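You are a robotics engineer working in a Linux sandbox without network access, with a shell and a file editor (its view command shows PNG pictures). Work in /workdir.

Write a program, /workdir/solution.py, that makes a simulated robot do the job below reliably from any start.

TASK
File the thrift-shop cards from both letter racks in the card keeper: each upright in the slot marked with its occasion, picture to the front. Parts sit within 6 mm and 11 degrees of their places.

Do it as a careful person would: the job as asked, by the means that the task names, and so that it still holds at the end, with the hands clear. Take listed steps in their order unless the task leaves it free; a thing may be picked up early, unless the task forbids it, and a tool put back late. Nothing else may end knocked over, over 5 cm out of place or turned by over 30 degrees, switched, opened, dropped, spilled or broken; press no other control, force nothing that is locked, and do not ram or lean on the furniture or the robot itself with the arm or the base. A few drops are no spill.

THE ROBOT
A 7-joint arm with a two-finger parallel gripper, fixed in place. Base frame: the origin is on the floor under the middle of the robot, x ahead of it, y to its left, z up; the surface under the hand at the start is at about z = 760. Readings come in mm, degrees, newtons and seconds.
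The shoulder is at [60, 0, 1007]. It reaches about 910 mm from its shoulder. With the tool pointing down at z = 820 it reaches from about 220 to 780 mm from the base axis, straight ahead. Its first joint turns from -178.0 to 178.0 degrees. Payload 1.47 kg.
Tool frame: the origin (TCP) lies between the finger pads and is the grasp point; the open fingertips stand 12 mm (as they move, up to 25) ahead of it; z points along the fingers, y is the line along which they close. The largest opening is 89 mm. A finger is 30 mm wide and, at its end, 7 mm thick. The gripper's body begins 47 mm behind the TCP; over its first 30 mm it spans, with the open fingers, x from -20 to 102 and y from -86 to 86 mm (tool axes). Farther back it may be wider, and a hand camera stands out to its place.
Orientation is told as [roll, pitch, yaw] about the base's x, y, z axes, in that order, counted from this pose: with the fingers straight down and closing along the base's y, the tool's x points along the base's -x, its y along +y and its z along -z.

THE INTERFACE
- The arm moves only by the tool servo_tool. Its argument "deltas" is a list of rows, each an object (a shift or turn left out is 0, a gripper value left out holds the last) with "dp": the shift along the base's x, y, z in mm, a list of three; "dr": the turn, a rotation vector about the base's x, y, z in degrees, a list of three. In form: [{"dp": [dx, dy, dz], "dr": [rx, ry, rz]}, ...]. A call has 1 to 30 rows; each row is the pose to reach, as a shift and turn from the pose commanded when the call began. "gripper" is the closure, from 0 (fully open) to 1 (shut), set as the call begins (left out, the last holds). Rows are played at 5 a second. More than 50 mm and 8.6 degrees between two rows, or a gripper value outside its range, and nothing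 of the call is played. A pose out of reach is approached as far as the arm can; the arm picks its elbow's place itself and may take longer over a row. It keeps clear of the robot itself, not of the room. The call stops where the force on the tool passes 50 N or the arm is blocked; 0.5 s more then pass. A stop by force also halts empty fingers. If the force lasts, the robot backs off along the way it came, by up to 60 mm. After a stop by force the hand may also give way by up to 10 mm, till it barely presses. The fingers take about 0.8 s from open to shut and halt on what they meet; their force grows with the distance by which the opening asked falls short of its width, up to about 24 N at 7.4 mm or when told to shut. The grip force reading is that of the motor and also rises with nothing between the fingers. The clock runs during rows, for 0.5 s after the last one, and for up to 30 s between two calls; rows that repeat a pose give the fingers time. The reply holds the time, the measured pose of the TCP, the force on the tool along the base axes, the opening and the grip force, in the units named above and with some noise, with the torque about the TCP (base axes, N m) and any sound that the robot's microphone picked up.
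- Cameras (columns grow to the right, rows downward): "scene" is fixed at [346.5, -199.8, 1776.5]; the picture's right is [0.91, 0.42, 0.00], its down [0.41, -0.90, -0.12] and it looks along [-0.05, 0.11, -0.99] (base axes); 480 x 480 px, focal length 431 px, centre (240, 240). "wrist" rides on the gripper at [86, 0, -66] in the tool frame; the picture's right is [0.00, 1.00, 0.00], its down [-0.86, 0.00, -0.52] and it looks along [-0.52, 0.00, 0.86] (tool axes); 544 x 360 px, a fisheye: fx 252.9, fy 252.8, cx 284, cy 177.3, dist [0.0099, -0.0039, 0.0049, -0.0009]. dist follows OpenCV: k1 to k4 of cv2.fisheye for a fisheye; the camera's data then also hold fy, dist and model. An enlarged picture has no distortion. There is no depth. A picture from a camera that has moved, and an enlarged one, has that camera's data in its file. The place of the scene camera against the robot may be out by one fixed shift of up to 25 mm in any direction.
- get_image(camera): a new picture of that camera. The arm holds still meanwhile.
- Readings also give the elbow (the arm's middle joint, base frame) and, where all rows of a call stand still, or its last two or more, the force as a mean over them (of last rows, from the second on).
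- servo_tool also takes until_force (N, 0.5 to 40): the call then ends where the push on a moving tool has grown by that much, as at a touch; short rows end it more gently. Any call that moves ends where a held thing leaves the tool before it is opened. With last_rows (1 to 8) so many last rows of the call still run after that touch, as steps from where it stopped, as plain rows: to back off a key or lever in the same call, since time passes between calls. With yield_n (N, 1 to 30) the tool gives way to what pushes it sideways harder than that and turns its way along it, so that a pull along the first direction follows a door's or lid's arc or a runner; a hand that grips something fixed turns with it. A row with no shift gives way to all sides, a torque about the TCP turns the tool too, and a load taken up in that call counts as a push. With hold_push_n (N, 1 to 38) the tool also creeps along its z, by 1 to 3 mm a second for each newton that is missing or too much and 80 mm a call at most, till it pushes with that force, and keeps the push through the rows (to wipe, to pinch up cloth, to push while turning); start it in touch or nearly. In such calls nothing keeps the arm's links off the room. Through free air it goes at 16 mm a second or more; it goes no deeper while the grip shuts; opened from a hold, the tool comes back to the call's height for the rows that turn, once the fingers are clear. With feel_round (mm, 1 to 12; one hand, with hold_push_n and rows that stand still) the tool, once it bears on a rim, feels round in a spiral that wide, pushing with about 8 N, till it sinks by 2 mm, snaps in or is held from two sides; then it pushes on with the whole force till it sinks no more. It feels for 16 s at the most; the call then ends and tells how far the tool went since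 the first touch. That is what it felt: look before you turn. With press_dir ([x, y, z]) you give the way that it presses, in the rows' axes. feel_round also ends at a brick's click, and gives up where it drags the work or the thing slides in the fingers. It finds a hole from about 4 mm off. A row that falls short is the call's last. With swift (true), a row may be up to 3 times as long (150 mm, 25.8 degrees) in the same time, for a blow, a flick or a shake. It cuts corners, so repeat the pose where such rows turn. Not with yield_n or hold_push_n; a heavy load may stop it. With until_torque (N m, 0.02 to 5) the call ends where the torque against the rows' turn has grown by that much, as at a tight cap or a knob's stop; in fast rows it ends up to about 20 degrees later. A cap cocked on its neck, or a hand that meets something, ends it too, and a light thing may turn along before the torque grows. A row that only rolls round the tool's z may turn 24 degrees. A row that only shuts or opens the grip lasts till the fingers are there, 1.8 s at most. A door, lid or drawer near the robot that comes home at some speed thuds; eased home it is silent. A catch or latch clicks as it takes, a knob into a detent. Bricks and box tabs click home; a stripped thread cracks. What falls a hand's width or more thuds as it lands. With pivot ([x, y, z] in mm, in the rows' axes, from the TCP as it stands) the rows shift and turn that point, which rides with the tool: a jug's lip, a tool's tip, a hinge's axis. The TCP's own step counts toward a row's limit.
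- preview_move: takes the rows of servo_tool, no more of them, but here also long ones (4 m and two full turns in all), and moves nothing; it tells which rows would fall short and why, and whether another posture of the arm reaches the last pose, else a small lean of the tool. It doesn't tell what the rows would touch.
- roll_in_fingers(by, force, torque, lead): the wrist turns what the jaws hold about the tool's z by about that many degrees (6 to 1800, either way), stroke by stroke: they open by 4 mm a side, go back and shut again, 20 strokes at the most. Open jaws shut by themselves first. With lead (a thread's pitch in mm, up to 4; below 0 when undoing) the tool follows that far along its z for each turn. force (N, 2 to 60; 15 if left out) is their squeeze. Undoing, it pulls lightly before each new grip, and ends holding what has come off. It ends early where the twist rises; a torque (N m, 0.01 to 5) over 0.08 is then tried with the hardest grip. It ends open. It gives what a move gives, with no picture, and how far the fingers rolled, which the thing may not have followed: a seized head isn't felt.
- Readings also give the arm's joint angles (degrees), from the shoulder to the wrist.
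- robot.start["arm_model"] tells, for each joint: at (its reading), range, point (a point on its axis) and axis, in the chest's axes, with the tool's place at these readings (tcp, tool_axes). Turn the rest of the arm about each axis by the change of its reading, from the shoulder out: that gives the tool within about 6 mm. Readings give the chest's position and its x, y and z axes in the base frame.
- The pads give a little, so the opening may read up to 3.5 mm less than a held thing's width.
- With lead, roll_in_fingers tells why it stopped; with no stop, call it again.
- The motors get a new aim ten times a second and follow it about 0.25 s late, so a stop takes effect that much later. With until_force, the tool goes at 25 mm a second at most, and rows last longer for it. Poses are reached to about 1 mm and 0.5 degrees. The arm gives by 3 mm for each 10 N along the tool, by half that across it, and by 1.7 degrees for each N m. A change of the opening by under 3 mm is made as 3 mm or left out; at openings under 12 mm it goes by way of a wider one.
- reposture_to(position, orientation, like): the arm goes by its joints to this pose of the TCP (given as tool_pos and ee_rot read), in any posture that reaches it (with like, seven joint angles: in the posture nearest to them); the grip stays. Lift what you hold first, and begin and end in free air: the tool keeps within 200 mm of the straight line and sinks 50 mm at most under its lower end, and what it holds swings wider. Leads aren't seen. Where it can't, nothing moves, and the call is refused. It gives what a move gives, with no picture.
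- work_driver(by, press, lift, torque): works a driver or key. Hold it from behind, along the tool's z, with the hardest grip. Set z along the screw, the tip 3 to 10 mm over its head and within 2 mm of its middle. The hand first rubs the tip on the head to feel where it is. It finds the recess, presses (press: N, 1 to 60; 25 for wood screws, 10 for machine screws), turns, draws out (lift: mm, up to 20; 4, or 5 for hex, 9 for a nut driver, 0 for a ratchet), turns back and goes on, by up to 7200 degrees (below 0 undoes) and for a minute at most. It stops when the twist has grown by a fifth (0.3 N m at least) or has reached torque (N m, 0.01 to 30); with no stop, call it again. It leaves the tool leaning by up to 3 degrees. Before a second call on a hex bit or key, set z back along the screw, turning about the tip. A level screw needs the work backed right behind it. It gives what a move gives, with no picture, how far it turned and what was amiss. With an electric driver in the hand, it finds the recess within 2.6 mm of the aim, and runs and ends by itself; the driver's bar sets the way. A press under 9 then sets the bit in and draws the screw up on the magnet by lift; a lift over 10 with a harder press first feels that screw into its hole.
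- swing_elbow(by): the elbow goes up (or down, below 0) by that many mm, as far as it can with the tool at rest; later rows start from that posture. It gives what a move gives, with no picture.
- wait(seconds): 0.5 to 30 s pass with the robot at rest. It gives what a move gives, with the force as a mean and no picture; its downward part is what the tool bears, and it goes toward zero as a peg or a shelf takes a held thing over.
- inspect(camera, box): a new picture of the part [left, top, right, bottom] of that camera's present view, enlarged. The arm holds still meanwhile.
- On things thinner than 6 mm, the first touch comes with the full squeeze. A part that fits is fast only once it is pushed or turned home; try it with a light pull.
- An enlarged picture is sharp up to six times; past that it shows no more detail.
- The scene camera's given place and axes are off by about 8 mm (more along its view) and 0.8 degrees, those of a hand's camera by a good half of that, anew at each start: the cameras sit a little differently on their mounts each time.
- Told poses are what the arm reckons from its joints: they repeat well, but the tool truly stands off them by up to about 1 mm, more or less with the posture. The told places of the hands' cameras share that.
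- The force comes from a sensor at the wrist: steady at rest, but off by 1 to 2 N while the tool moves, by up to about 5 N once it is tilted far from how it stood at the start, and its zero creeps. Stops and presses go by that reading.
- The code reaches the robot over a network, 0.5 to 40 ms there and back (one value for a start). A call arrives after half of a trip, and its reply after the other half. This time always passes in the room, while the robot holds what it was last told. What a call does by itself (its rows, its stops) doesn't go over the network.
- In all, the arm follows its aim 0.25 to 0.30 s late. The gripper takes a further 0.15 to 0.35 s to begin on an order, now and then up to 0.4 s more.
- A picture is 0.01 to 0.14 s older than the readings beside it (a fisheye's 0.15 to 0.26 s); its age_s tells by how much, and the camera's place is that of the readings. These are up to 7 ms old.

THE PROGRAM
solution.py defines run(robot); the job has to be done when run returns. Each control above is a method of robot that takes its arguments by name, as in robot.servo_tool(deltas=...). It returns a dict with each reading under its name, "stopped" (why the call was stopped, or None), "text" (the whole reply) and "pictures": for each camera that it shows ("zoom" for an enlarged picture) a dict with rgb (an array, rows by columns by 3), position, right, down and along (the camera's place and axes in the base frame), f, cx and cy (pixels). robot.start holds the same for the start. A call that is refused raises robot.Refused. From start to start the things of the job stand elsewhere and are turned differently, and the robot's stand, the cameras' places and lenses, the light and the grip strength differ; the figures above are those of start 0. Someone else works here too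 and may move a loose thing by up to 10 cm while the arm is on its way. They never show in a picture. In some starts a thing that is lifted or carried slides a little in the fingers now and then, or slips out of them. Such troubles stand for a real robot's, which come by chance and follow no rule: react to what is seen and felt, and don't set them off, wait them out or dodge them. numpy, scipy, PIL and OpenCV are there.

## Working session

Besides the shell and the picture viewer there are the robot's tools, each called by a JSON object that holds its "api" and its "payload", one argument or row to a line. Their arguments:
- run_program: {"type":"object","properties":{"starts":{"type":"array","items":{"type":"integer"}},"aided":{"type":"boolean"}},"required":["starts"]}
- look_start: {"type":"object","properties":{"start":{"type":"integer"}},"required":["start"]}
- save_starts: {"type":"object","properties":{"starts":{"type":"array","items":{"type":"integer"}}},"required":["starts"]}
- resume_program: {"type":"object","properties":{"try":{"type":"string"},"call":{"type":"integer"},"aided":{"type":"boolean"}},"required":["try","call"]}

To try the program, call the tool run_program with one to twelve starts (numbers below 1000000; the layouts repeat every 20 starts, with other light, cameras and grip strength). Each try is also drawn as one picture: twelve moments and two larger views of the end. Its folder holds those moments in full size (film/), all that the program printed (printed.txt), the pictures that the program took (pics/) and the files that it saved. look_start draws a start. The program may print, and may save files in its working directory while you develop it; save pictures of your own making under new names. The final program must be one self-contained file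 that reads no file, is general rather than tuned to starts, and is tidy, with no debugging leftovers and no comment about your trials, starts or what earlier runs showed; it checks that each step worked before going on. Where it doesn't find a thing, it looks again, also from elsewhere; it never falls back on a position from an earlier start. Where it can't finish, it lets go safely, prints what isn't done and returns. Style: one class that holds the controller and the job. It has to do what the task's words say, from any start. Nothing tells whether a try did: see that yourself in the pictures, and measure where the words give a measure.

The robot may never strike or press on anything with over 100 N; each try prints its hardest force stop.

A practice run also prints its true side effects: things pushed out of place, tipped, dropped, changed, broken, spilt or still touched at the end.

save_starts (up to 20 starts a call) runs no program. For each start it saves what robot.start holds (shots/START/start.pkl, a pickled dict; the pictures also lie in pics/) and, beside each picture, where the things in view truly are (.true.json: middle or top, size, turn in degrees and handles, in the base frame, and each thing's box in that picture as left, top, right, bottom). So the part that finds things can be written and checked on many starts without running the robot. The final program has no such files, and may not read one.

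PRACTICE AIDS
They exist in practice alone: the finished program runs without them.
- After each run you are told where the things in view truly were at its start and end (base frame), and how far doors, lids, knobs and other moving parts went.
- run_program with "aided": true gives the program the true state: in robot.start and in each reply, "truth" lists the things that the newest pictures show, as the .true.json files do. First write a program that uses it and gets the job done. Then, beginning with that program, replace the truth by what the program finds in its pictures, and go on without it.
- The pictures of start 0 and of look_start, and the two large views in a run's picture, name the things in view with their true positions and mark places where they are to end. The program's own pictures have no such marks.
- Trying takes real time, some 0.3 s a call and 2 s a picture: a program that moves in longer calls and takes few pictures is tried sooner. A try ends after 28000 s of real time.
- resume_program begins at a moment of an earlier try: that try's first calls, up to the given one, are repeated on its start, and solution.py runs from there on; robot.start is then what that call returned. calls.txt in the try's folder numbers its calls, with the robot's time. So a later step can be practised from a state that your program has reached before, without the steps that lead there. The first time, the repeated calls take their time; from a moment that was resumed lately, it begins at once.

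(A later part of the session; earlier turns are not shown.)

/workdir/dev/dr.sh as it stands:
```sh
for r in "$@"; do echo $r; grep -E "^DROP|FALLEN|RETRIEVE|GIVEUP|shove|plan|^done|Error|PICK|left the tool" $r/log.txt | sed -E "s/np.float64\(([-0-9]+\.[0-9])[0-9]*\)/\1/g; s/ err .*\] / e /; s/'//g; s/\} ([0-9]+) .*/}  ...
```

{"api": "run_program", "payload": {
  "starts": [221,223,224,226,228,230,232,234,237,238],
  "aided": true
}}

```text
start 221: the program ran to its end; ended at 1490 s after 808 calls; force stops 0; side effects: none; picture: runs/034_start221/film.png
truly, at the start (base frame, mm): small halloween card middle [377.0, 229.0, 829.0], turned -96.0 degrees; small thank-you card middle [407.0, 225.0, 835.0], turned -96.0 degrees; small new home card middle [437.0, 222.0, 841.0], turned -96.0 degrees; small christmas card middle [467.0, 219.0, 847.0], turned -96.0 degrees; small new baby card middle [497.0, 215.0, 853.0], turned -96.0 degrees; small valentine card middle [526.0, 212.0, 859.0], turned -96.0 degrees; small wedding card middle [387.0, -303.0, 829.0], turned -88.0 degrees; small good luck card middle [417.0, -302.0, 835.0], turned -88.0 degrees; small birthday card middle [447.0, -301.0, 841.0], turned -88.0 degrees; small easter card middle [477.0, -300.0, 847.0], turned -88.0 degrees; small get-well card middle [507.0, -298.0, 853.0], turned -88.0 degrees; card keeper middle [480.0, -40.0, 776.0], turned -90.0 degrees; long letter rack middle [446.0, 221.0, 789.0], turned -96.0 degrees; short letter rack middle [442.0, -301.0, 786.0], turned -88.0 degrees
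truly, at the end (base frame, mm): small halloween card middle [437.0, -93.0, 831.0], turned -90.0 degrees; small thank-you card middle [470.0, 13.0, 831.0], turned -90.0 degrees; small new home card middle [527.0, -92.0, 831.0], turned -90.0 degrees; small christmas card middle [407.0, 12.0, 831.0], turned -90.0 degrees; small new baby card middle [498.0, 221.0, 853.0], turned -96.0 degrees; small valentine card middle [527.0, 214.0, 859.0], turned -96.0 degrees; small wedding card middle [387.0, -303.0, 829.0], turned -88.0 degrees; small good luck card middle [417.0, -302.0, 835.0], turned -88.0 degrees; small birthday card middle [447.0, -301.0, 841.0], turned -88.0 degrees; small easter card middle [477.0, -299.0, 847.0], turned -88.0 degrees; small get-well card middle [507.0, -298.0, 853.0], turned -88.0 degrees; card keeper middle [480.0, -40.0, 776.0], turned -90.0 degrees; long letter rack middle [447.0, 222.0, 789.0], turned -96.0 degrees; short letter rack middle [442.0, -301.0, 786.0], turned -88.0 degrees; white coffee mug middle [772.0, 145.0, 820.0], turned -83.0 degrees; red coaster middle [774.0, 164.0, 762.0], turned -90.0 degrees
truly, parts that move: front leaf of the bethlehem card turns from 0 (shut) to 180 (open) degrees: -0 at the start, -0 to -0 on the way, -0 at the end; front leaf of the gold-bordered star card turns from 0 (shut) to 180 (open) degrees: -0 at the start, -0 to -0 on the way, -0 at the end; front leaf of the navy silent night card turns from 0 (shut) to 180 (open) degrees: -0 at the start, -0 to -0 on the way, -0 at the end; journal cover turns from 0 (shut) to 192 (open) degrees: -0 at the start, -0 to -0 on the way, -0 at the end; front leaf of the blue best-wishes card turns from 0 (shut) to 180 (open) degrees: -0 at the start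, -0 to -0 on the way, -0 at the end; flap of the kraft envelope turns from 0 (shut) to 180 (open) degrees: -0 at the start, -0 to -0 on the way, -0 at the end; front leaf of the blue holy night card turns from 0 (shut) to 180 (open) degrees: 0.1 at the start, 0.1 to 0.1 on the way, 0.1 at the end

start 223: the program ran to its end; ended at 2137 s after 1103 calls; force stops 0; side effects: none; picture: runs/034_start223/film.png
truly, at the start (base frame, mm): small halloween card middle [353.0, 269.0, 829.0], turned -77.0 degrees; small thank-you card middle [383.0, 276.0, 835.0], turned -77.0 degrees; small new home card middle [412.0, 283.0, 841.0], turned -77.0 degrees; small christmas card middle [441.0, 290.0, 847.0], turned -77.0 degrees; small new baby card middle [470.0, 296.0, 853.0], turned -77.0 degrees; small valentine card middle [500.0, 303.0, 859.0], turned -77.0 degrees; small wedding card middle [355.0, -256.0, 829.0], turned -97.0 degrees; small good luck card middle [385.0, -260.0, 835.0], turned -97.0 degrees; small birthday card middle [415.0, -263.0, 841.0], turned -97.0 degrees; small easter card middle [444.0, -267.0, 847.0], turned -97.0 degrees; small get-well card middle [474.0, -271.0, 853.0], turned -97.0 degrees; card keeper middle [480.0, 10.0, 776.0], turned -90.0 degrees; short letter rack middle [409.0, -263.0, 786.0], turned -97.0 degrees; long letter rack middle [421.0, 285.0, 789.0], turned -77.0 degrees
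truly, at the end (base frame, mm): small halloween card middle [353.0, 269.0, 829.0], turned -77.0 degrees; small thank-you card middle [383.0, 276.0, 835.0], turned -77.0 degrees; small new home card middle [412.0, 283.0, 841.0], turned -77.0 degrees; small christmas card middle [441.0, 290.0, 847.0], turned -77.0 degrees; small new baby card middle [470.0, 296.0, 853.0], turned -77.0 degrees; small valentine card middle [499.0, 303.0, 859.0], turned -77.0 degrees; small wedding card middle [528.0, 62.0, 831.0], turned -90.0 degrees; small good luck card middle [498.0, -42.0, 831.0], turned -90.0 degrees; small birthday card middle [358.0, 118.0, 779.0], turned -178.0 degrees; small easter card middle [444.0, -267.0, 847.0], turned -97.0 degrees; small get-well card middle [474.0, -271.0, 853.0], turned -97.0 degrees; card keeper middle [481.0, 10.0, 776.0], turned -90.0 degrees; long letter rack middle [421.0, 285.0, 789.0], turned -77.0 degrees; short letter rack middle [409.0, -263.0, 786.0], turned -97.0 degrees
truly, parts that move: front leaf of the gold-bordered star card turns from 0 (shut) to 180 (open) degrees: -0 at the start, -0 to -0 on the way, -0 at the end; front leaf of the bethlehem card turns from 0 (shut) to 180 (open) degrees: -0 at the start, -0 to -0 on the way, -0 at the end; front leaf of the navy silent night card turns from 0 (shut) to 180 (open) degrees: -0 at the start, -0 to -0 on the way, -0 at the end; journal cover turns from 0 (shut) to 192 (open) degrees: -0 at the start, -0 to -0 on the way, -0 at the end; front leaf of the blue best-wishes card turns from 0 (shut) to 180 (open) degrees: -0 at the start, -0 to -0 on the way, -0 at the end; front leaf of the blue holy night card turns from 0 (shut) to 180 (open) degrees: 0.1 at the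 start, 0.1 to 0.1 on the way, 0.1 at the end

start 224: the program ran to its end; ended at 1320 s after 708 calls; force stops 0; side effects: none; picture: runs/034_start224/film.png
truly, at the start (base frame, mm): small halloween card middle [356.0, 308.0, 829.0], turned -87.0 degrees; small thank-you card middle [386.0, 309.0, 835.0], turned -87.0 degrees; small new home card middle [416.0, 311.0, 841.0], turned -87.0 degrees; small christmas card middle [446.0, 312.0, 847.0], turned -87.0 degrees; small new baby card middle [476.0, 314.0, 853.0], turned -87.0 degrees; small valentine card middle [506.0, 315.0, 859.0], turned -87.0 degrees; small wedding card middle [376.0, -209.0, 829.0], turned -85.0 degrees; small good luck card middle [406.0, -206.0, 835.0], turned -85.0 degrees; small birthday card middle [436.0, -203.0, 841.0], turned -85.0 degrees; small easter card middle [466.0, -201.0, 847.0], turned -85.0 degrees; small get-well card middle [496.0, -198.0, 853.0], turned -85.0 degrees; short letter rack middle [430.0, -204.0, 786.0], turned -85.0 degrees; journal cover middle [632.0, -385.0, 799.0], turned to -0.0 degrees (shut 0.0, open 192.0); brown junk journal middle [638.0, -392.0, 779.0], turned -102.0 degrees
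truly, at the end (base frame, mm): small halloween card middle [356.0, 308.0, 829.0], turned -87.0 degrees; small thank-you card middle [386.0, 309.0, 835.0], turned -87.0 degrees; small new home card middle [416.0, 311.0, 841.0], turned -87.0 degrees; small christmas card middle [446.0, 312.0, 847.0], turned -87.0 degrees; small new baby card middle [476.0, 314.0, 853.0], turned -87.0 degrees; small valentine card middle [506.0, 315.0, 859.0], turned -87.0 degrees; small wedding card middle [527.0, 113.0, 831.0], turned -90.0 degrees; small good luck card middle [497.0, 6.0, 831.0], turned -90.0 degrees; small birthday card middle [437.0, 111.0, 831.0], turned -90.0 degrees; small easter card middle [407.0, 7.0, 831.0], turned -90.0 degrees; small get-well card middle [496.0, -198.0, 853.0], turned -85.0 degrees; card keeper middle [480.0, 60.0, 776.0], turned -90.0 degrees; short letter rack middle [430.0, -204.0, 786.0], turned -85.0 degrees; long letter rack middle [425.0, 311.0, 789.0], turned -87.0 degrees; front leaf of the bethlehem card middle [762.0, -89.0, 772.0], turned to -0.0 degrees (shut 0.0, open 180.0); bethlehem card middle [762.0, -89.0, 771.0], turned 1.0 degrees
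truly, parts that move: journal cover turns from 0 (shut) to 192 (open) degrees: -0 at the start, -0 to -0 on the way, -0 at the end; front leaf of the gold-bordered star card turns from 0 (shut) to 180 (open) degrees: -0 at the start, -0 to -0 on the way, -0 at the end; front leaf of the bethlehem card turns from 0 (shut) to 180 (open) degrees: -0 at the start, -0 to -0 on the way, -0 at the end; front leaf of the blue best-wishes card turns from 0 (shut) to 180 (open) degrees: -0 at the start, -0 to -0 on the way, -0 at the end; front leaf of the navy silent night card turns from 0 (shut) to 180 (open) degrees: -0 at the start, -0 to -0 on the way, -0 at the end; flap of the kraft envelope turns from 0 (shut) to 180 (open) degrees: -0 at the start, -0 to -0 on the way, -0 at the end; flap of the cream envelope turns from 0 (shut) to 180 (open) degrees: 0.3 at the start, 0.3 to 0.3 on the way, 0.3 at the end; front leaf of the blue holy night card turns from 0 (shut) to 180 (open) degrees: 0.1 at the start, 0.1 to 0.1 on the way, 0.1 at the end

start 226: the program ran to its end; ended at 1543 s after 800 calls; force stops 0; side effects: none; picture: runs/034_start226/film.png
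truly, at the start (base frame, mm): small halloween card middle [406.0, 187.0, 829.0], turned -98.0 degrees; small thank-you card middle [436.0, 182.0, 835.0], turned -98.0 degrees; small new home card middle [466.0, 178.0, 841.0], turned -98.0 degrees; small christmas card middle [495.0, 174.0, 847.0], turned -98.0 degrees; small new baby card middle [525.0, 170.0, 853.0], turned -98.0 degrees; small valentine card middle [555.0, 165.0, 859.0], turned -98.0 degrees; small wedding card middle [371.0, -364.0, 829.0], turned -90.0 degrees; small good luck card middle [401.0, -364.0, 835.0], turned -90.0 degrees; small birthday card middle [431.0, -364.0, 841.0], turned -90.0 degrees; small easter card middle [461.0, -364.0, 847.0], turned -90.0 degrees; small get-well card middle [491.0, -363.0, 853.0], turned -90.0 degrees; long letter rack middle [475.0, 177.0, 789.0], turned -98.0 degrees; clear plastic bag middle [701.0, 366.0, 762.0]; pink journaling card middle [562.0, 545.0, 760.0], turned -93.0 degrees; white coffee mug middle [772.0, 95.0, 820.0], turned -83.0 degrees
truly, at the end (base frame, mm): small halloween card middle [425.0, -145.0, 831.0], turned -90.0 degrees; small thank-you card middle [457.0, -40.0, 831.0], turned -90.0 degrees; small new home card middle [521.0, -143.0, 831.0], turned -90.0 degrees; small christmas card middle [402.0, -39.0, 831.0], turned -90.0 degrees; small new baby card middle [525.0, 170.0, 853.0], turned -98.0 degrees; small valentine card middle [555.0, 165.0, 859.0], turned -98.0 degrees; small wedding card middle [371.0, -364.0, 829.0], turned -90.0 degrees; small good luck card middle [401.0, -364.0, 835.0], turned -90.0 degrees; small birthday card middle [431.0, -364.0, 841.0], turned -90.0 degrees; small easter card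 middle [461.0, -364.0, 847.0], turned -90.0 degrees; small get-well card middle [491.0, -364.0, 853.0], turned -90.0 degrees; card keeper middle [475.0, -91.0, 776.0], turned -90.0 degrees; long letter rack middle [475.0, 177.0, 789.0], turned -98.0 degrees; short letter rack middle [425.0, -364.0, 786.0], turned -90.0 degrees; white coffee mug middle [772.0, 95.0, 820.0], turned -83.0 degrees; red coaster middle [775.0, 114.0, 762.0], turned -90.0 degrees
truly, parts that move: front leaf of the bethlehem card turns from 0 (shut) to 180 (open) degrees: -0 at the start, -0 to -0 on the way, -0 at the end; front leaf of the gold-bordered star card turns from 0 (shut) to 180 (open) degrees: -0 at the start, -0 to -0 on the way, -0 at the end; flap of the kraft envelope turns from 0 (shut) to 180 (open) degrees: -0 at the start, -0 to -0 on the way, -0 at the end; journal cover turns from 0 (shut) to 192 (open) degrees: -0 at the start, -0 to -0 on the way, -0 at the end; front leaf of the blue best-wishes card turns from 0 (shut) to 180 (open) degrees: -0 at the start, -0 to -0 on the way, -0 at the end; front leaf of the navy silent night card turns from 0 (shut) to 180 (open) degrees: -0 at the start, -0 to -0 on the way, -0 at the end; front leaf of the blue holy night card turns from 0 (shut) to 180 (open) degrees: 0.1 at the start, 0.1 to 0.1 on the way, 0.1 at the end; flap of the cream envelope turns from 0 (shut) to 180 (open) degrees: 0.3 at the start, 0.3 to 0.3 on the way, 0.3 at the end

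start 228: the program ran to its end; ended at 1299 s after 675 calls; force stops 0; side effects: none; picture: runs/034_start228/film.png
truly, at the start (base frame, mm): small halloween card middle [361.0, 280.0, 829.0], turned -100.0 degrees; small thank-you card middle [390.0, 275.0, 835.0], turned -100.0 degrees; small new home card middle [420.0, 270.0, 841.0], turned -100.0 degrees; small christmas card middle [449.0, 265.0, 847.0], turned -100.0 degrees; small new baby card middle [479.0, 259.0, 853.0], turned -100.0 degrees; small valentine card middle [508.0, 254.0, 859.0], turned -100.0 degrees; small wedding card middle [399.0, -259.0, 829.0], turned -88.0 degrees; small good luck card middle [429.0, -258.0, 835.0], turned -88.0 degrees; small birthday card middle [459.0, -257.0, 841.0], turned -88.0 degrees; small easter card middle [489.0, -256.0, 847.0], turned -88.0 degrees; small get-well card middle [519.0, -255.0, 853.0], turned -88.0 degrees; short letter rack middle [454.0, -257.0, 786.0], turned -88.0 degrees; journal cover middle [632.0, -435.0, 799.0], turned to -0.0 degrees (shut 0.0, open 192.0); brown junk journal middle [638.0, -442.0, 779.0], turned -102.0 degrees
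truly, at the end (base frame, mm): small halloween card middle [361.0, 280.0, 829.0], turned -100.0 degrees; small thank-you card middle [390.0, 275.0, 835.0], turned -100.0 degrees; small new home card middle [420.0, 270.0, 841.0], turned -100.0 degrees; small christmas card middle [449.0, 265.0, 847.0], turned -100.0 degrees; small new baby card middle [479.0, 260.0, 853.0], turned -100.0 degrees; small valentine card middle [508.0, 254.0, 859.0], turned -100.0 degrees; small wedding card middle [527.0, 61.0, 831.0], turned -90.0 degrees; small good luck card middle [497.0, -41.0, 831.0], turned -90.0 degrees; small birthday card middle [437.0, 61.0, 831.0], turned -90.0 degrees; small easter card middle [407.0, -43.0, 831.0], turned -90.0 degrees; small get-well card middle [520.0, -256.0, 853.0], turned -89.0 degrees; card keeper middle [480.0, 10.0, 776.0], turned -90.0 degrees; short letter rack middle [454.0, -257.0, 786.0], turned -89.0 degrees; long letter rack middle [429.0, 268.0, 789.0], turned -100.0 degrees; front leaf of the bethlehem card middle [762.0, -139.0, 772.0], turned to -0.0 degrees (shut 0.0, open 180.0); bethlehem card middle [762.0, -139.0, 771.0], turned 1.0 degrees
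truly, parts that move: journal cover turns from 0 (shut) to 192 (open) degrees: -0 at the start, -0 to -0 on the way, -0 at the end; front leaf of the gold-bordered star card turns from 0 (shut) to 180 (open) degrees: -0 at the start, -0 to -0 on the way, -0 at the end; front leaf of the bethlehem card turns from 0 (shut) to 180 (open) degrees: -0 at the start, -0 to -0 on the way, -0 at the end; front leaf of the navy silent night card turns from 0 (shut) to 180 (open) degrees: -0 at the start, -0 to -0 on the way, -0 at the end; flap of the cream envelope turns from 0 (shut) to 180 (open) degrees: 0.3 at the start, 0.3 to 0.3 on the way, 0.3 at the end; front leaf of the blue best-wishes card turns from 0 (shut) to 180 (open) degrees: -0 at the start, -0 to -0 on the way, -0 at the end; flap of the kraft envelope turns from 0 (shut) to 180 (open) degrees: -0 at the start, -0 to -0 on the way, -0 at the end; front leaf of the blue holy night card turns from 0 (shut) to 180 (open) degrees: 0.1 at the start, 0.1 to 0.1 on the way, 0.1 at the end

start 230: the program ran to its end; ended at 1061 s after 578 calls; force stops 0; side effects: none; picture: runs/034_start230/film.png
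truly, at the start (base frame, mm): small halloween card middle [155.0, 576.0, 829.0], turned -39.0 degrees; small thank-you card middle [173.0, 599.0, 835.0], turned -39.0 degrees; small new home card middle [192.0, 623.0, 841.0], turned -39.0 degrees; small christmas card middle [211.0, 646.0, 847.0], turned -39.0 degrees; small new baby card middle [230.0, 669.0, 853.0], turned -39.0 degrees; small valentine card middle [248.0, 693.0, 859.0], turned -39.0 degrees; small wedding card middle [543.0, 185.0, 829.0], turned -43.0 degrees; small good luck card middle [564.0, 207.0, 835.0], turned -43.0 degrees; small birthday card middle [584.0, 229.0, 841.0], turned -43.0 degrees; small easter card middle [604.0, 251.0, 847.0], turned -43.0 degrees; small get-well card middle [625.0, 273.0, 853.0], turned -43.0 degrees; short letter rack middle [580.0, 225.0, 786.0], turned -43.0 degrees; card keeper middle [438.0, 453.0, 776.0], turned -45.0 degrees
truly, at the end (base frame, mm): small halloween card middle [155.0, 576.0, 829.0], turned -39.0 degrees; small thank-you card middle [173.0, 599.0, 835.0], turned -39.0 degrees; small new home card middle [192.0, 623.0, 841.0], turned -39.0 degrees; small christmas card middle [211.0, 646.0, 847.0], turned -39.0 degrees; small new baby card middle [230.0, 669.0, 853.0], turned -39.0 degrees; small valentine card middle [248.0, 693.0, 859.0], turned -39.0 degrees; small wedding card middle [432.0, 525.0, 831.0], turned -45.0 degrees; small good luck card middle [492.0, 428.0, 831.0], turned -45.0 degrees; small birthday card middle [523.0, 368.0, 847.0], turned -41.0 degrees; small easter card middle [605.0, 250.0, 847.0], turned -43.0 degrees; small get-well card middle [626.0, 272.0, 853.0], turned -43.0 degrees; short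 letter rack middle [581.0, 224.0, 786.0], turned -43.0 degrees; card keeper middle [438.0, 453.0, 776.0], turned -45.0 degrees
truly, parts that move: front leaf of the bethlehem card turns from 0 (shut) to 180 (open) degrees: -0 at the start, -0 to -0 on the way, -0 at the end; front leaf of the gold-bordered star card turns from 0 (shut) to 180 (open) degrees: -0 at the start, -0 to -0 on the way, -0 at the end; front leaf of the navy silent night card turns from 0 (shut) to 180 (open) degrees: -0 at the start, -0 to -0 on the way, -0 at the end; journal cover turns from 0 (shut) to 192 (open) degrees: -0 at the start, -0 to -0 on the way, -0 at the end; front leaf of the blue best-wishes card turns from 0 (shut) to 180 (open) degrees: -0 at the start, -0 to -0 on the way, -0 at the end; flap of the kraft envelope turns from 0 (shut) to 180 (open) degrees: -0 at the start, -0 to -0 on the way, -0 at the end; front leaf of the green noel card turns from 0 (shut) to 180 (open) degrees: -0 at the start, -0 to -0 on the way, -0 at the end; flap of the cream envelope turns from 0 (shut) to 180 (open) degrees: 0.3 at the start, 0.3 to 0.3 on the way, 0.3 at the end

start 232: the program ran to its end; ended at 1079 s after 561 calls; force stops 0; side effects: haul christmas is still touched; picture: runs/034_start232/film.png
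truly, at the start (base frame, mm): small halloween card middle [279.0, 507.0, 829.0], turned -37.0 degrees; small thank-you card middle [297.0, 531.0, 835.0], turned -37.0 degrees; small new home card middle [315.0, 555.0, 841.0], turned -37.0 degrees; small christmas card middle [333.0, 579.0, 847.0], turned -37.0 degrees; small new baby card middle [351.0, 603.0, 853.0], turned -37.0 degrees; small valentine card middle [369.0, 627.0, 859.0], turned -37.0 degrees; small wedding card middle [620.0, 126.0, 829.0], turned -50.0 degrees; small good luck card middle [642.0, 145.0, 835.0], turned -50.0 degrees; small birthday card middle [665.0, 165.0, 841.0], turned -50.0 degrees; small easter card middle [688.0, 184.0, 847.0], turned -50.0 degrees; small get-well card middle [711.0, 203.0, 853.0], turned -50.0 degrees; card keeper middle [509.0, 382.0, 776.0], turned -45.0 degrees; short letter rack middle [661.0, 161.0, 786.0], turned -50.0 degrees; long letter rack middle [320.0, 562.0, 789.0], turned -37.0 degrees
truly, at the end (base frame, mm): small halloween card middle [512.0, 308.0, 831.0], turned -45.0 degrees; small thank-you card middle [462.0, 411.0, 831.0], turned -45.0 degrees; small new home card middle [576.0, 375.0, 831.0], turned -45.0 degrees; small christmas card middle [418.0, 367.0, 846.0], turned -45.0 degrees; small new baby card middle [351.0, 603.0, 853.0], turned -37.0 degrees; small valentine card middle [369.0, 627.0, 859.0], turned -37.0 degrees; small wedding card middle [619.0, 126.0, 829.0], turned -50.0 degrees; small good luck card middle [642.0, 145.0, 835.0], turned -50.0 degrees; small birthday card middle [665.0, 165.0, 841.0], turned -50.0 degrees; small easter card middle [688.0, 184.0, 847.0], turned -50.0 degrees; small get-well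 card middle [711.0, 203.0, 853.0], turned -50.0 degrees; card keeper middle [509.0, 382.0, 776.0], turned -45.0 degrees; long letter rack middle [320.0, 562.0, 789.0], turned -37.0 degrees; short letter rack middle [661.0, 161.0, 786.0], turned -50.0 degrees; white coffee mug middle [584.0, 720.0, 820.0], turned -38.0 degrees; red coaster middle [572.0, 735.0, 762.0], turned -45.0 degrees
truly, parts that move: front leaf of the bethlehem card turns from 0 (shut) to 180 (open) degrees: -0 at the start, -0 to -0 on the way, -0 at the end; front leaf of the gold-bordered star card turns from 0 (shut) to 180 (open) degrees: -0 at the start, -0 to -0 on the way, -0 at the end; front leaf of the navy silent night card turns from 0 (shut) to 180 (open) degrees: -0 at the start, -0 to -0 on the way, -0 at the end; journal cover turns from 0 (shut) to 192 (open) degrees: -0 at the start, -0 to -0 on the way, -0 at the end; front leaf of the blue best-wishes card turns from 0 (shut) to 180 (open) degrees: -0 at the start, -0 to -0 on the way, -0 at the end; flap of the cream envelope turns from 0 (shut) to 180 (open) degrees: 0.3 at the start, 0.3 to 0.3 on the way, 0.3 at the end; front leaf of the blue holy night card turns from 0 (shut) to 180 (open) degrees: 0.1 at the start, 0.1 to 0.1 on the way, 0.1 at the end; flap of the kraft envelope turns from 0 (shut) to 180 (open) degrees: -0 at the start, -0 to -0 on the way, -0 at the end

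start 234: the program ran to its end; ended at 1279 s after 645 calls; force stops 0; side effects: none; picture: runs/034_start234/film.png
truly, at the start (base frame, mm): small halloween card middle [380.0, 139.0, 829.0], turned -96.0 degrees; small thank-you card middle [410.0, 136.0, 835.0], turned -96.0 degrees; small new home card middle [440.0, 133.0, 841.0], turned -96.0 degrees; small christmas card middle [470.0, 130.0, 847.0], turned -96.0 degrees; small new baby card middle [499.0, 127.0, 853.0], turned -96.0 degrees; small valentine card middle [529.0, 124.0, 859.0], turned -96.0 degrees; small wedding card middle [415.0, -400.0, 829.0], turned -93.0 degrees; small good luck card middle [445.0, -402.0, 835.0], turned -93.0 degrees; small birthday card middle [475.0, -403.0, 841.0], turned -93.0 degrees; small easter card middle [505.0, -405.0, 847.0], turned -93.0 degrees; small get-well card middle [535.0, -406.0, 853.0], turned -93.0 degrees; card keeper middle [480.0, -140.0, 776.0], turned -90.0 degrees; long letter rack middle [449.0, 132.0, 789.0], turned -96.0 degrees; short letter rack middle [469.0, -403.0, 786.0], turned -93.0 degrees; white coffee mug middle [772.0, 45.0, 820.0], turned -83.0 degrees
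truly, at the end (base frame, mm): small halloween card middle [437.0, -193.0, 831.0], turned -90.0 degrees; small thank-you card middle [466.0, -86.0, 831.0], turned -90.0 degrees; small new home card middle [527.0, -191.0, 831.0], turned -90.0 degrees; small christmas card middle [407.0, -87.0, 831.0], turned -90.0 degrees; small new baby card middle [499.0, 127.0, 853.0], turned -96.0 degrees; small valentine card middle [529.0, 124.0, 859.0], turned -96.0 degrees; small wedding card middle [415.0, -400.0, 829.0], turned -93.0 degrees; small good luck card middle [445.0, -402.0, 835.0], turned -93.0 degrees; small birthday card middle [475.0, -403.0, 841.0], turned -93.0 degrees; small easter card middle [505.0, -405.0, 847.0], turned -93.0 degrees; small get-well card middle [535.0, -406.0, 853.0], turned -93.0 degrees; card keeper middle [480.0, -140.0, 776.0], turned -90.0 degrees; long letter rack middle [449.0, 132.0, 789.0], turned -96.0 degrees; short letter rack middle [469.0, -403.0, 786.0], turned -93.0 degrees; white coffee mug middle [772.0, 45.0, 820.0], turned -83.0 degrees; red coaster middle [775.0, 64.0, 762.0], turned -90.0 degrees
truly, parts that move: front leaf of the gold-bordered star card turns from 0 (shut) to 180 (open) degrees: -0 at the start, -0 to -0 on the way, -0 at the end; front leaf of the bethlehem card turns from 0 (shut) to 180 (open) degrees: -0 at the start, -0 to -0 on the way, -0 at the end; front leaf of the navy silent night card turns from 0 (shut) to 180 (open) degrees: -0 at the start, -0 to -0 on the way, -0 at the end; journal cover turns from 0 (shut) to 192 (open) degrees: -0 at the start, -0 to -0 on the way, -0 at the end; front leaf of the blue best-wishes card turns from 0 (shut) to 180 (open) degrees: -0 at the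 start, -0 to -0 on the way, -0 at the end; flap of the cream envelope turns from 0 (shut) to 180 (open) degrees: 0.3 at the start, 0.3 to 0.3 on the way, 0.3 at the end; flap of the kraft envelope turns from 0 (shut) to 180 (open) degrees: -0 at the start, -0 to -0 on the way, -0 at the end

start 237: the program ran to its end; ended at 1399 s after 712 calls; force stops 0; side effects: haul christmas is still touched; picture: runs/034_start237/film.png
truly, at the start (base frame, mm): small halloween card middle [221.0, 449.0, 829.0], turned -51.0 degrees; small thank-you card middle [244.0, 468.0, 835.0], turned -51.0 degrees; small new home card middle [267.0, 487.0, 841.0], turned -51.0 degrees; small christmas card middle [291.0, 506.0, 847.0], turned -51.0 degrees; small new baby card middle [314.0, 524.0, 853.0], turned -51.0 degrees; small valentine card middle [337.0, 543.0, 859.0], turned -51.0 degrees; small wedding card middle [636.0, 62.0, 829.0], turned -45.0 degrees; small good luck card middle [657.0, 83.0, 835.0], turned -45.0 degrees; small birthday card middle [678.0, 105.0, 841.0], turned -45.0 degrees; small easter card middle [700.0, 126.0, 847.0], turned -45.0 degrees; small get-well card middle [721.0, 147.0, 853.0], turned -45.0 degrees; short letter rack middle [674.0, 101.0, 786.0], turned -45.0 degrees
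truly, at the end (base frame, mm): small halloween card middle [510.0, 239.0, 831.0], turned -45.0 degrees; small thank-you card middle [464.0, 339.0, 831.0], turned -45.0 degrees; small new home card middle [579.0, 308.0, 831.0], turned -45.0 degrees; small christmas card middle [420.0, 296.0, 869.0], turned -45.0 degrees; small new baby card middle [316.0, 525.0, 853.0], turned -50.0 degrees; small valentine card middle [339.0, 544.0, 859.0], turned -50.0 degrees; small wedding card middle [636.0, 62.0, 829.0], turned -45.0 degrees; small good luck card middle [657.0, 83.0, 835.0], turned -45.0 degrees; small birthday card middle [678.0, 105.0, 841.0], turned -45.0 degrees; small easter card middle [700.0, 126.0, 847.0], turned -45.0 degrees; small get-well card middle [721.0, 147.0, 853.0], turned -45.0 degrees; card keeper middle [509.0, 311.0, 776.0], turned -45.0 degrees; long letter rack middle [277.0, 492.0, 789.0], turned -50.0 degrees; short letter rack middle [674.0, 101.0, 786.0], turned -45.0 degrees; white coffee mug middle [584.0, 649.0, 820.0], turned -38.0 degrees; red coaster middle [572.0, 664.0, 762.0], turned -45.0 degrees
truly, parts that move: front leaf of the gold-bordered star card turns from 0 (shut) to 180 (open) degrees: -0 at the start, -0 to -0 on the way, -0 at the end; front leaf of the bethlehem card turns from 0 (shut) to 180 (open) degrees: -0 at the start, -0 to -0 on the way, -0 at the end; front leaf of the navy silent night card turns from 0 (shut) to 180 (open) degrees: -0 at the start, -0 to -0 on the way, -0 at the end; journal cover turns from 0 (shut) to 192 (open) degrees: -0 at the start, -0 to -0 on the way, -0 at the end; front leaf of the blue best-wishes card turns from 0 (shut) to 180 (open) degrees: -0 at the start,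 -0 to -0 on the way, -0 at the end; front leaf of the blue holy night card turns from 0 (shut) to 180 (open) degrees: 0.1 at the start, 0.1 to 0.1 on the way, 0.1 at the end

start 238: the program ran to its end; ended at 1292 s after 660 calls; force stops 0; side effects: none; picture: runs/034_start238/film.png
truly, at the start (base frame, mm): small halloween card middle [123.0, 513.0, 829.0], turned -40.0 degrees; small thank-you card middle [142.0, 536.0, 835.0], turned -40.0 degrees; small new home card middle [162.0, 559.0, 841.0], turned -40.0 degrees; small christmas card middle [181.0, 582.0, 847.0], turned -40.0 degrees; small new baby card middle [200.0, 605.0, 853.0], turned -40.0 degrees; small valentine card middle [220.0, 628.0, 859.0], turned -40.0 degrees; small wedding card middle [481.0, 135.0, 829.0], turned -45.0 degrees; small good luck card middle [502.0, 156.0, 835.0], turned -45.0 degrees; small birthday card middle [524.0, 177.0, 841.0], turned -45.0 degrees; small easter card middle [545.0, 199.0, 847.0], turned -45.0 degrees; small get-well card middle [566.0, 220.0, 853.0], turned -45.0 degrees; long letter rack middle [168.0, 566.0, 789.0], turned -40.0 degrees
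truly, at the end (base frame, mm): small halloween card middle [123.0, 513.0, 829.0], turned -40.0 degrees; small thank-you card middle [142.0, 536.0, 835.0], turned -40.0 degrees; small new home card middle [162.0, 559.0, 841.0], turned -40.0 degrees; small christmas card middle [181.0, 582.0, 847.0], turned -40.0 degrees; small new baby card middle [200.0, 605.0, 853.0], turned -40.0 degrees; small valentine card middle [220.0, 628.0, 859.0], turned -40.0 degrees; small wedding card middle [367.0, 455.0, 831.0], turned -44.0 degrees; small good luck card middle [414.0, 355.0, 831.0], turned -44.0 degrees; small birthday card middle [302.0, 389.0, 831.0], turned -44.0 degrees; small easter card middle [354.0, 295.0, 831.0], turned -45.0 degrees; small get-well card middle [566.0, 220.0, 853.0], turned -45.0 degrees; card keeper middle [368.0, 383.0, 776.0], turned -44.0 degrees; short letter rack middle [520.0, 173.0, 786.0], turned -45.0 degrees; long letter rack middle [168.0, 566.0, 789.0], turned -40.0 degrees; front leaf of the bethlehem card middle [673.0, 476.0, 772.0], turned to -0.0 degrees (shut 0.0, open 180.0); bethlehem card middle [673.0, 476.0, 771.0], turned 46.0 degrees
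truly, parts that move: front leaf of the bethlehem card turns from 0 (shut) to 180 (open) degrees: -0 at the start, -0 to -0 on the way, -0 at the end; front leaf of the gold-bordered star card turns from 0 (shut) to 180 (open) degrees: -0 at the start, -0 to -0 on the way, -0 at the end; front leaf of the navy silent night card turns from 0 (shut) to 180 (open) degrees: -0 at the start, -0 to -0 on the way, -0 at the end; journal cover turns from 0 (shut) to 192 (open) degrees: -0 at the start, -0 to -0 on the way, -0 at the end; front leaf of the blue best-wishes card turns from 0 (shut) to 180 (open) degrees: -0 at the start, -0 to -0 on the way, -0 at the end; flap of the cream envelope turns from 0 (shut) to 180 (open) degrees: 0.3 at the start, 0.3 to 0.3 on the way, 0.3 at the end; front leaf of the blue holy night card turns from 0 (shut) to 180 (open) degrees: 0.1 at the start, 0.1 to 0.1 on the way, 0.1 at the end; flap of the kraft envelope turns from 0 (shut) to 180 (open) degrees: -0 at the start, -0 to -0 on the way, -0 at the end
```

```bash
cd /workdir; for r in runs/034_*; do echo $r $(grep -c "^DROP" $r/log.txt) drops $(grep -c "RETRIEVE.*True" $r/log.txt) ok $(grep -c FALLEN $r/log.txt) finds $(grep -c "PICK" $r/log.txt) pickfail $(grep -c "shove" $r/log.txt) shoves $(grep -c "left the tool" $r/log.txt) lost $(grep -E "GIVEUP|Error|^done" $r/log.txt); done
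```

```text
runs/034_start221 3 drops 3 ok 8 finds 0 pickfail 0 shoves 0 lost done 3 1490.0
runs/034_start223 3 drops 2 ok 17 finds 11 pickfail 0 shoves 0 lost GIVEUP birthday done 2 2137.4
runs/034_start224 3 drops 3 ok 7 finds 0 pickfail 0 shoves 0 lost done 3 1319.8
runs/034_start226 3 drops 3 ok 7 finds 0 pickfail 0 shoves 0 lost done 3 1543.5
runs/034_start228 3 drops 3 ok 6 finds 0 pickfail 0 shoves 0 lost done 3 1299.0
runs/034_start230 3 drops 2 ok 6 finds 0 pickfail 0 shoves 0 lost GIVEUP birthday done 2 1061.4
runs/034_start232 3 drops 2 ok 6 finds 0 pickfail 2 shoves 0 lost done 3 1078.6
runs/034_start234 3 drops 3 ok 6 finds 0 pickfail 0 shoves 0 lost done 3 1279.0
runs/034_start237 3 drops 3 ok 8 finds 2 pickfail 0 shoves 0 lost done 3 1399.3
runs/034_start238 3 drops 3 ok 7 finds 2 pickfail 1 shoves 0 lost done 3 1291.8
```

```bash
cd /workdir; bash dev/dr.sh runs/034_start223 | sed -n '/^DROP 2/,$p' | head -24; bash dev/dr.sh runs/034_start230 | sed -n '/^DROP 2/,$p'; bash dev/dr.sh runs/034_start237 runs/034_start238 | grep -B2 PICK; sed -n '/^DROP 2/,$p' runs/034_start223/log.txt | grep STOP | head -5 | cut -c1-150
```

```text
DROP 2 birthday leg 2 0 1 time 1135.7
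 FALLEN birthday true [-67.08 47.57 0.57] 90 e 90.0
 plan {merit: 7.2, angle: 75, depth: 24, room: 6.2, scoop: 45} 25
 FALLEN birthday true [-119.22 106.86 -12.43] 90 e 90.2
 plan {merit: 5.3, angle: -180, depth: 11, room: 4.7, scoop: 45} 135
 PICK failed 1326.9
 FALLEN birthday true [-119.93 106.03 -12.43] 90 e 90.2
 plan {merit: 5.0, angle: -180, depth: 11, room: 4.6, scoop: 45} 135
 PICK failed 1403.9
 FALLEN birthday true [-120.02 106.08 -13.43] 90 e 90.5
 plan {merit: 5.5, angle: -180, depth: 11, room: 4.7, scoop: 45} 135
 PICK failed 1484.0
 FALLEN birthday true [-120.51 106.74 -13.43] 90 e 89.8
 plan {merit: 5.4, angle: -180, depth: 11, room: 4.7, scoop: 45} 135
 PICK failed 1563.7
 FALLEN birthday true [-121.7 107.23 -13.43] 90 e 89.6
 plan {merit: 5.2, angle: -180, depth: 11, room: 4.6, scoop: 45} 135
 PICK failed 1645.0
 FALLEN birthday true [-122.05 107.2 -13.43] 90 e 89.7
 plan {merit: 5.1, angle: -180, depth: 11, room: 4.5, scoop: 45} 135
 PICK failed 1729.3
 FALLEN birthday true [-122.84 107.46 -13.43] 90 e 89.8
 plan {merit: 5.4, angle: -180, depth: 11, room: 4.7, scoop: 45} 135
 PICK failed 1810.9
DROP 2 birthday leg 1 3 8 time 1009.6
 FALLEN birthday true [ -0.31 -119.29 54.48] 30 e 30.0
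RETRIEVE birthday False 1058.7
GIVEUP birthday
done 2 1061.4
 FALLEN new home true [-147.2 307.28 -11.51] 109 e 109.4
 plan {merit: 3.4, angle: 75, depth: 11, room: 4.0, scoop: 45} 25
 PICK failed 937.2
 FALLEN new home true [-148.27 307.3 -11.51] 109 e 109.2
 plan {merit: 3.7, angle: 75, depth: 11, room: 4.1, scoop: 45} 25
 PICK failed 1022.2
--
 FALLEN wedding true [ -53.57 -112.39 -0.52] 90 e 90.0
 plan {merit: 5.6, angle: 105, depth: 24, room: 4.5, scoop: 45} 60
 PICK failed 257.6
 FALLEN wedding true [ -54.02 -111.72 -0.52] 90 e 90.0
 plan {merit: 5.6, angle: 105, depth: 24, room: 4.6, scoop: 45} 60
 PICK failed 333.1
  STOP 1323.4 [361.5, 43.6, 796.0] {'until_force': 3} stopped in row 10: the force on the tool changed by as much as was asked; the commanded po
  STOP 1400.4 [361.9, 43.5, 796.2] {'until_force': 3} stopped in row 11: the force on the tool changed by as much as was asked; the commanded po
  STOP 1480.5 [361.6, 44.2, 796.7] {'until_force': 3} stopped in row 11: the force on the tool changed by as much as was asked; the commanded po
  STOP 1560.2 [362.9, 45.0, 794.1] {'until_force': 3} stopped in row 11: the force on the tool changed by as much as was asked; the commanded po
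  STOP 1641.5 [362.9, 43.7, 795.7] {'until_force': 3} stopped in row 10: the force on the tool changed by as much as was asked; the commanded po
```

```bash
cd /workdir; wc -l dev/main.py; cat dev/mk.sh; ls runs | tail -15
```

```text
1325 dev/main.py
#!/bin/bash
# mk.sh [final]
cd /workdir
python3 - "$1" <<'P'
import re,sys
s=open('dev/main.py').read().replace('#TABLES#\n',open('dev/tables.py').read())
open('dev/built.py','w').write(s)
f=re.sub(r'^ *self\.note\(.*\n','',s,flags=re.M)
f=f.replace('''    def note(self, *items):
        pass

''','').replace('angle=angle, depth=depth, room=room,','angle=angle,')
assert 'note' not in f
open('dev/final.py','w').write(f)
for i,l in enumerate(f.split('\n')):
    if len(l)>120: print('long',i+1,len(l))
P
if [ "$1" = final ]; then cp dev/final.py solution.py; else cat dev/built.py dev/wrap.py > solution.py; fi
032_start211
032_start213
032_start216
033_start207
033_start216
034_start221
034_start223
034_start224
034_start226
034_start228
034_start230
034_start232
034_start234
034_start237
034_start238
```

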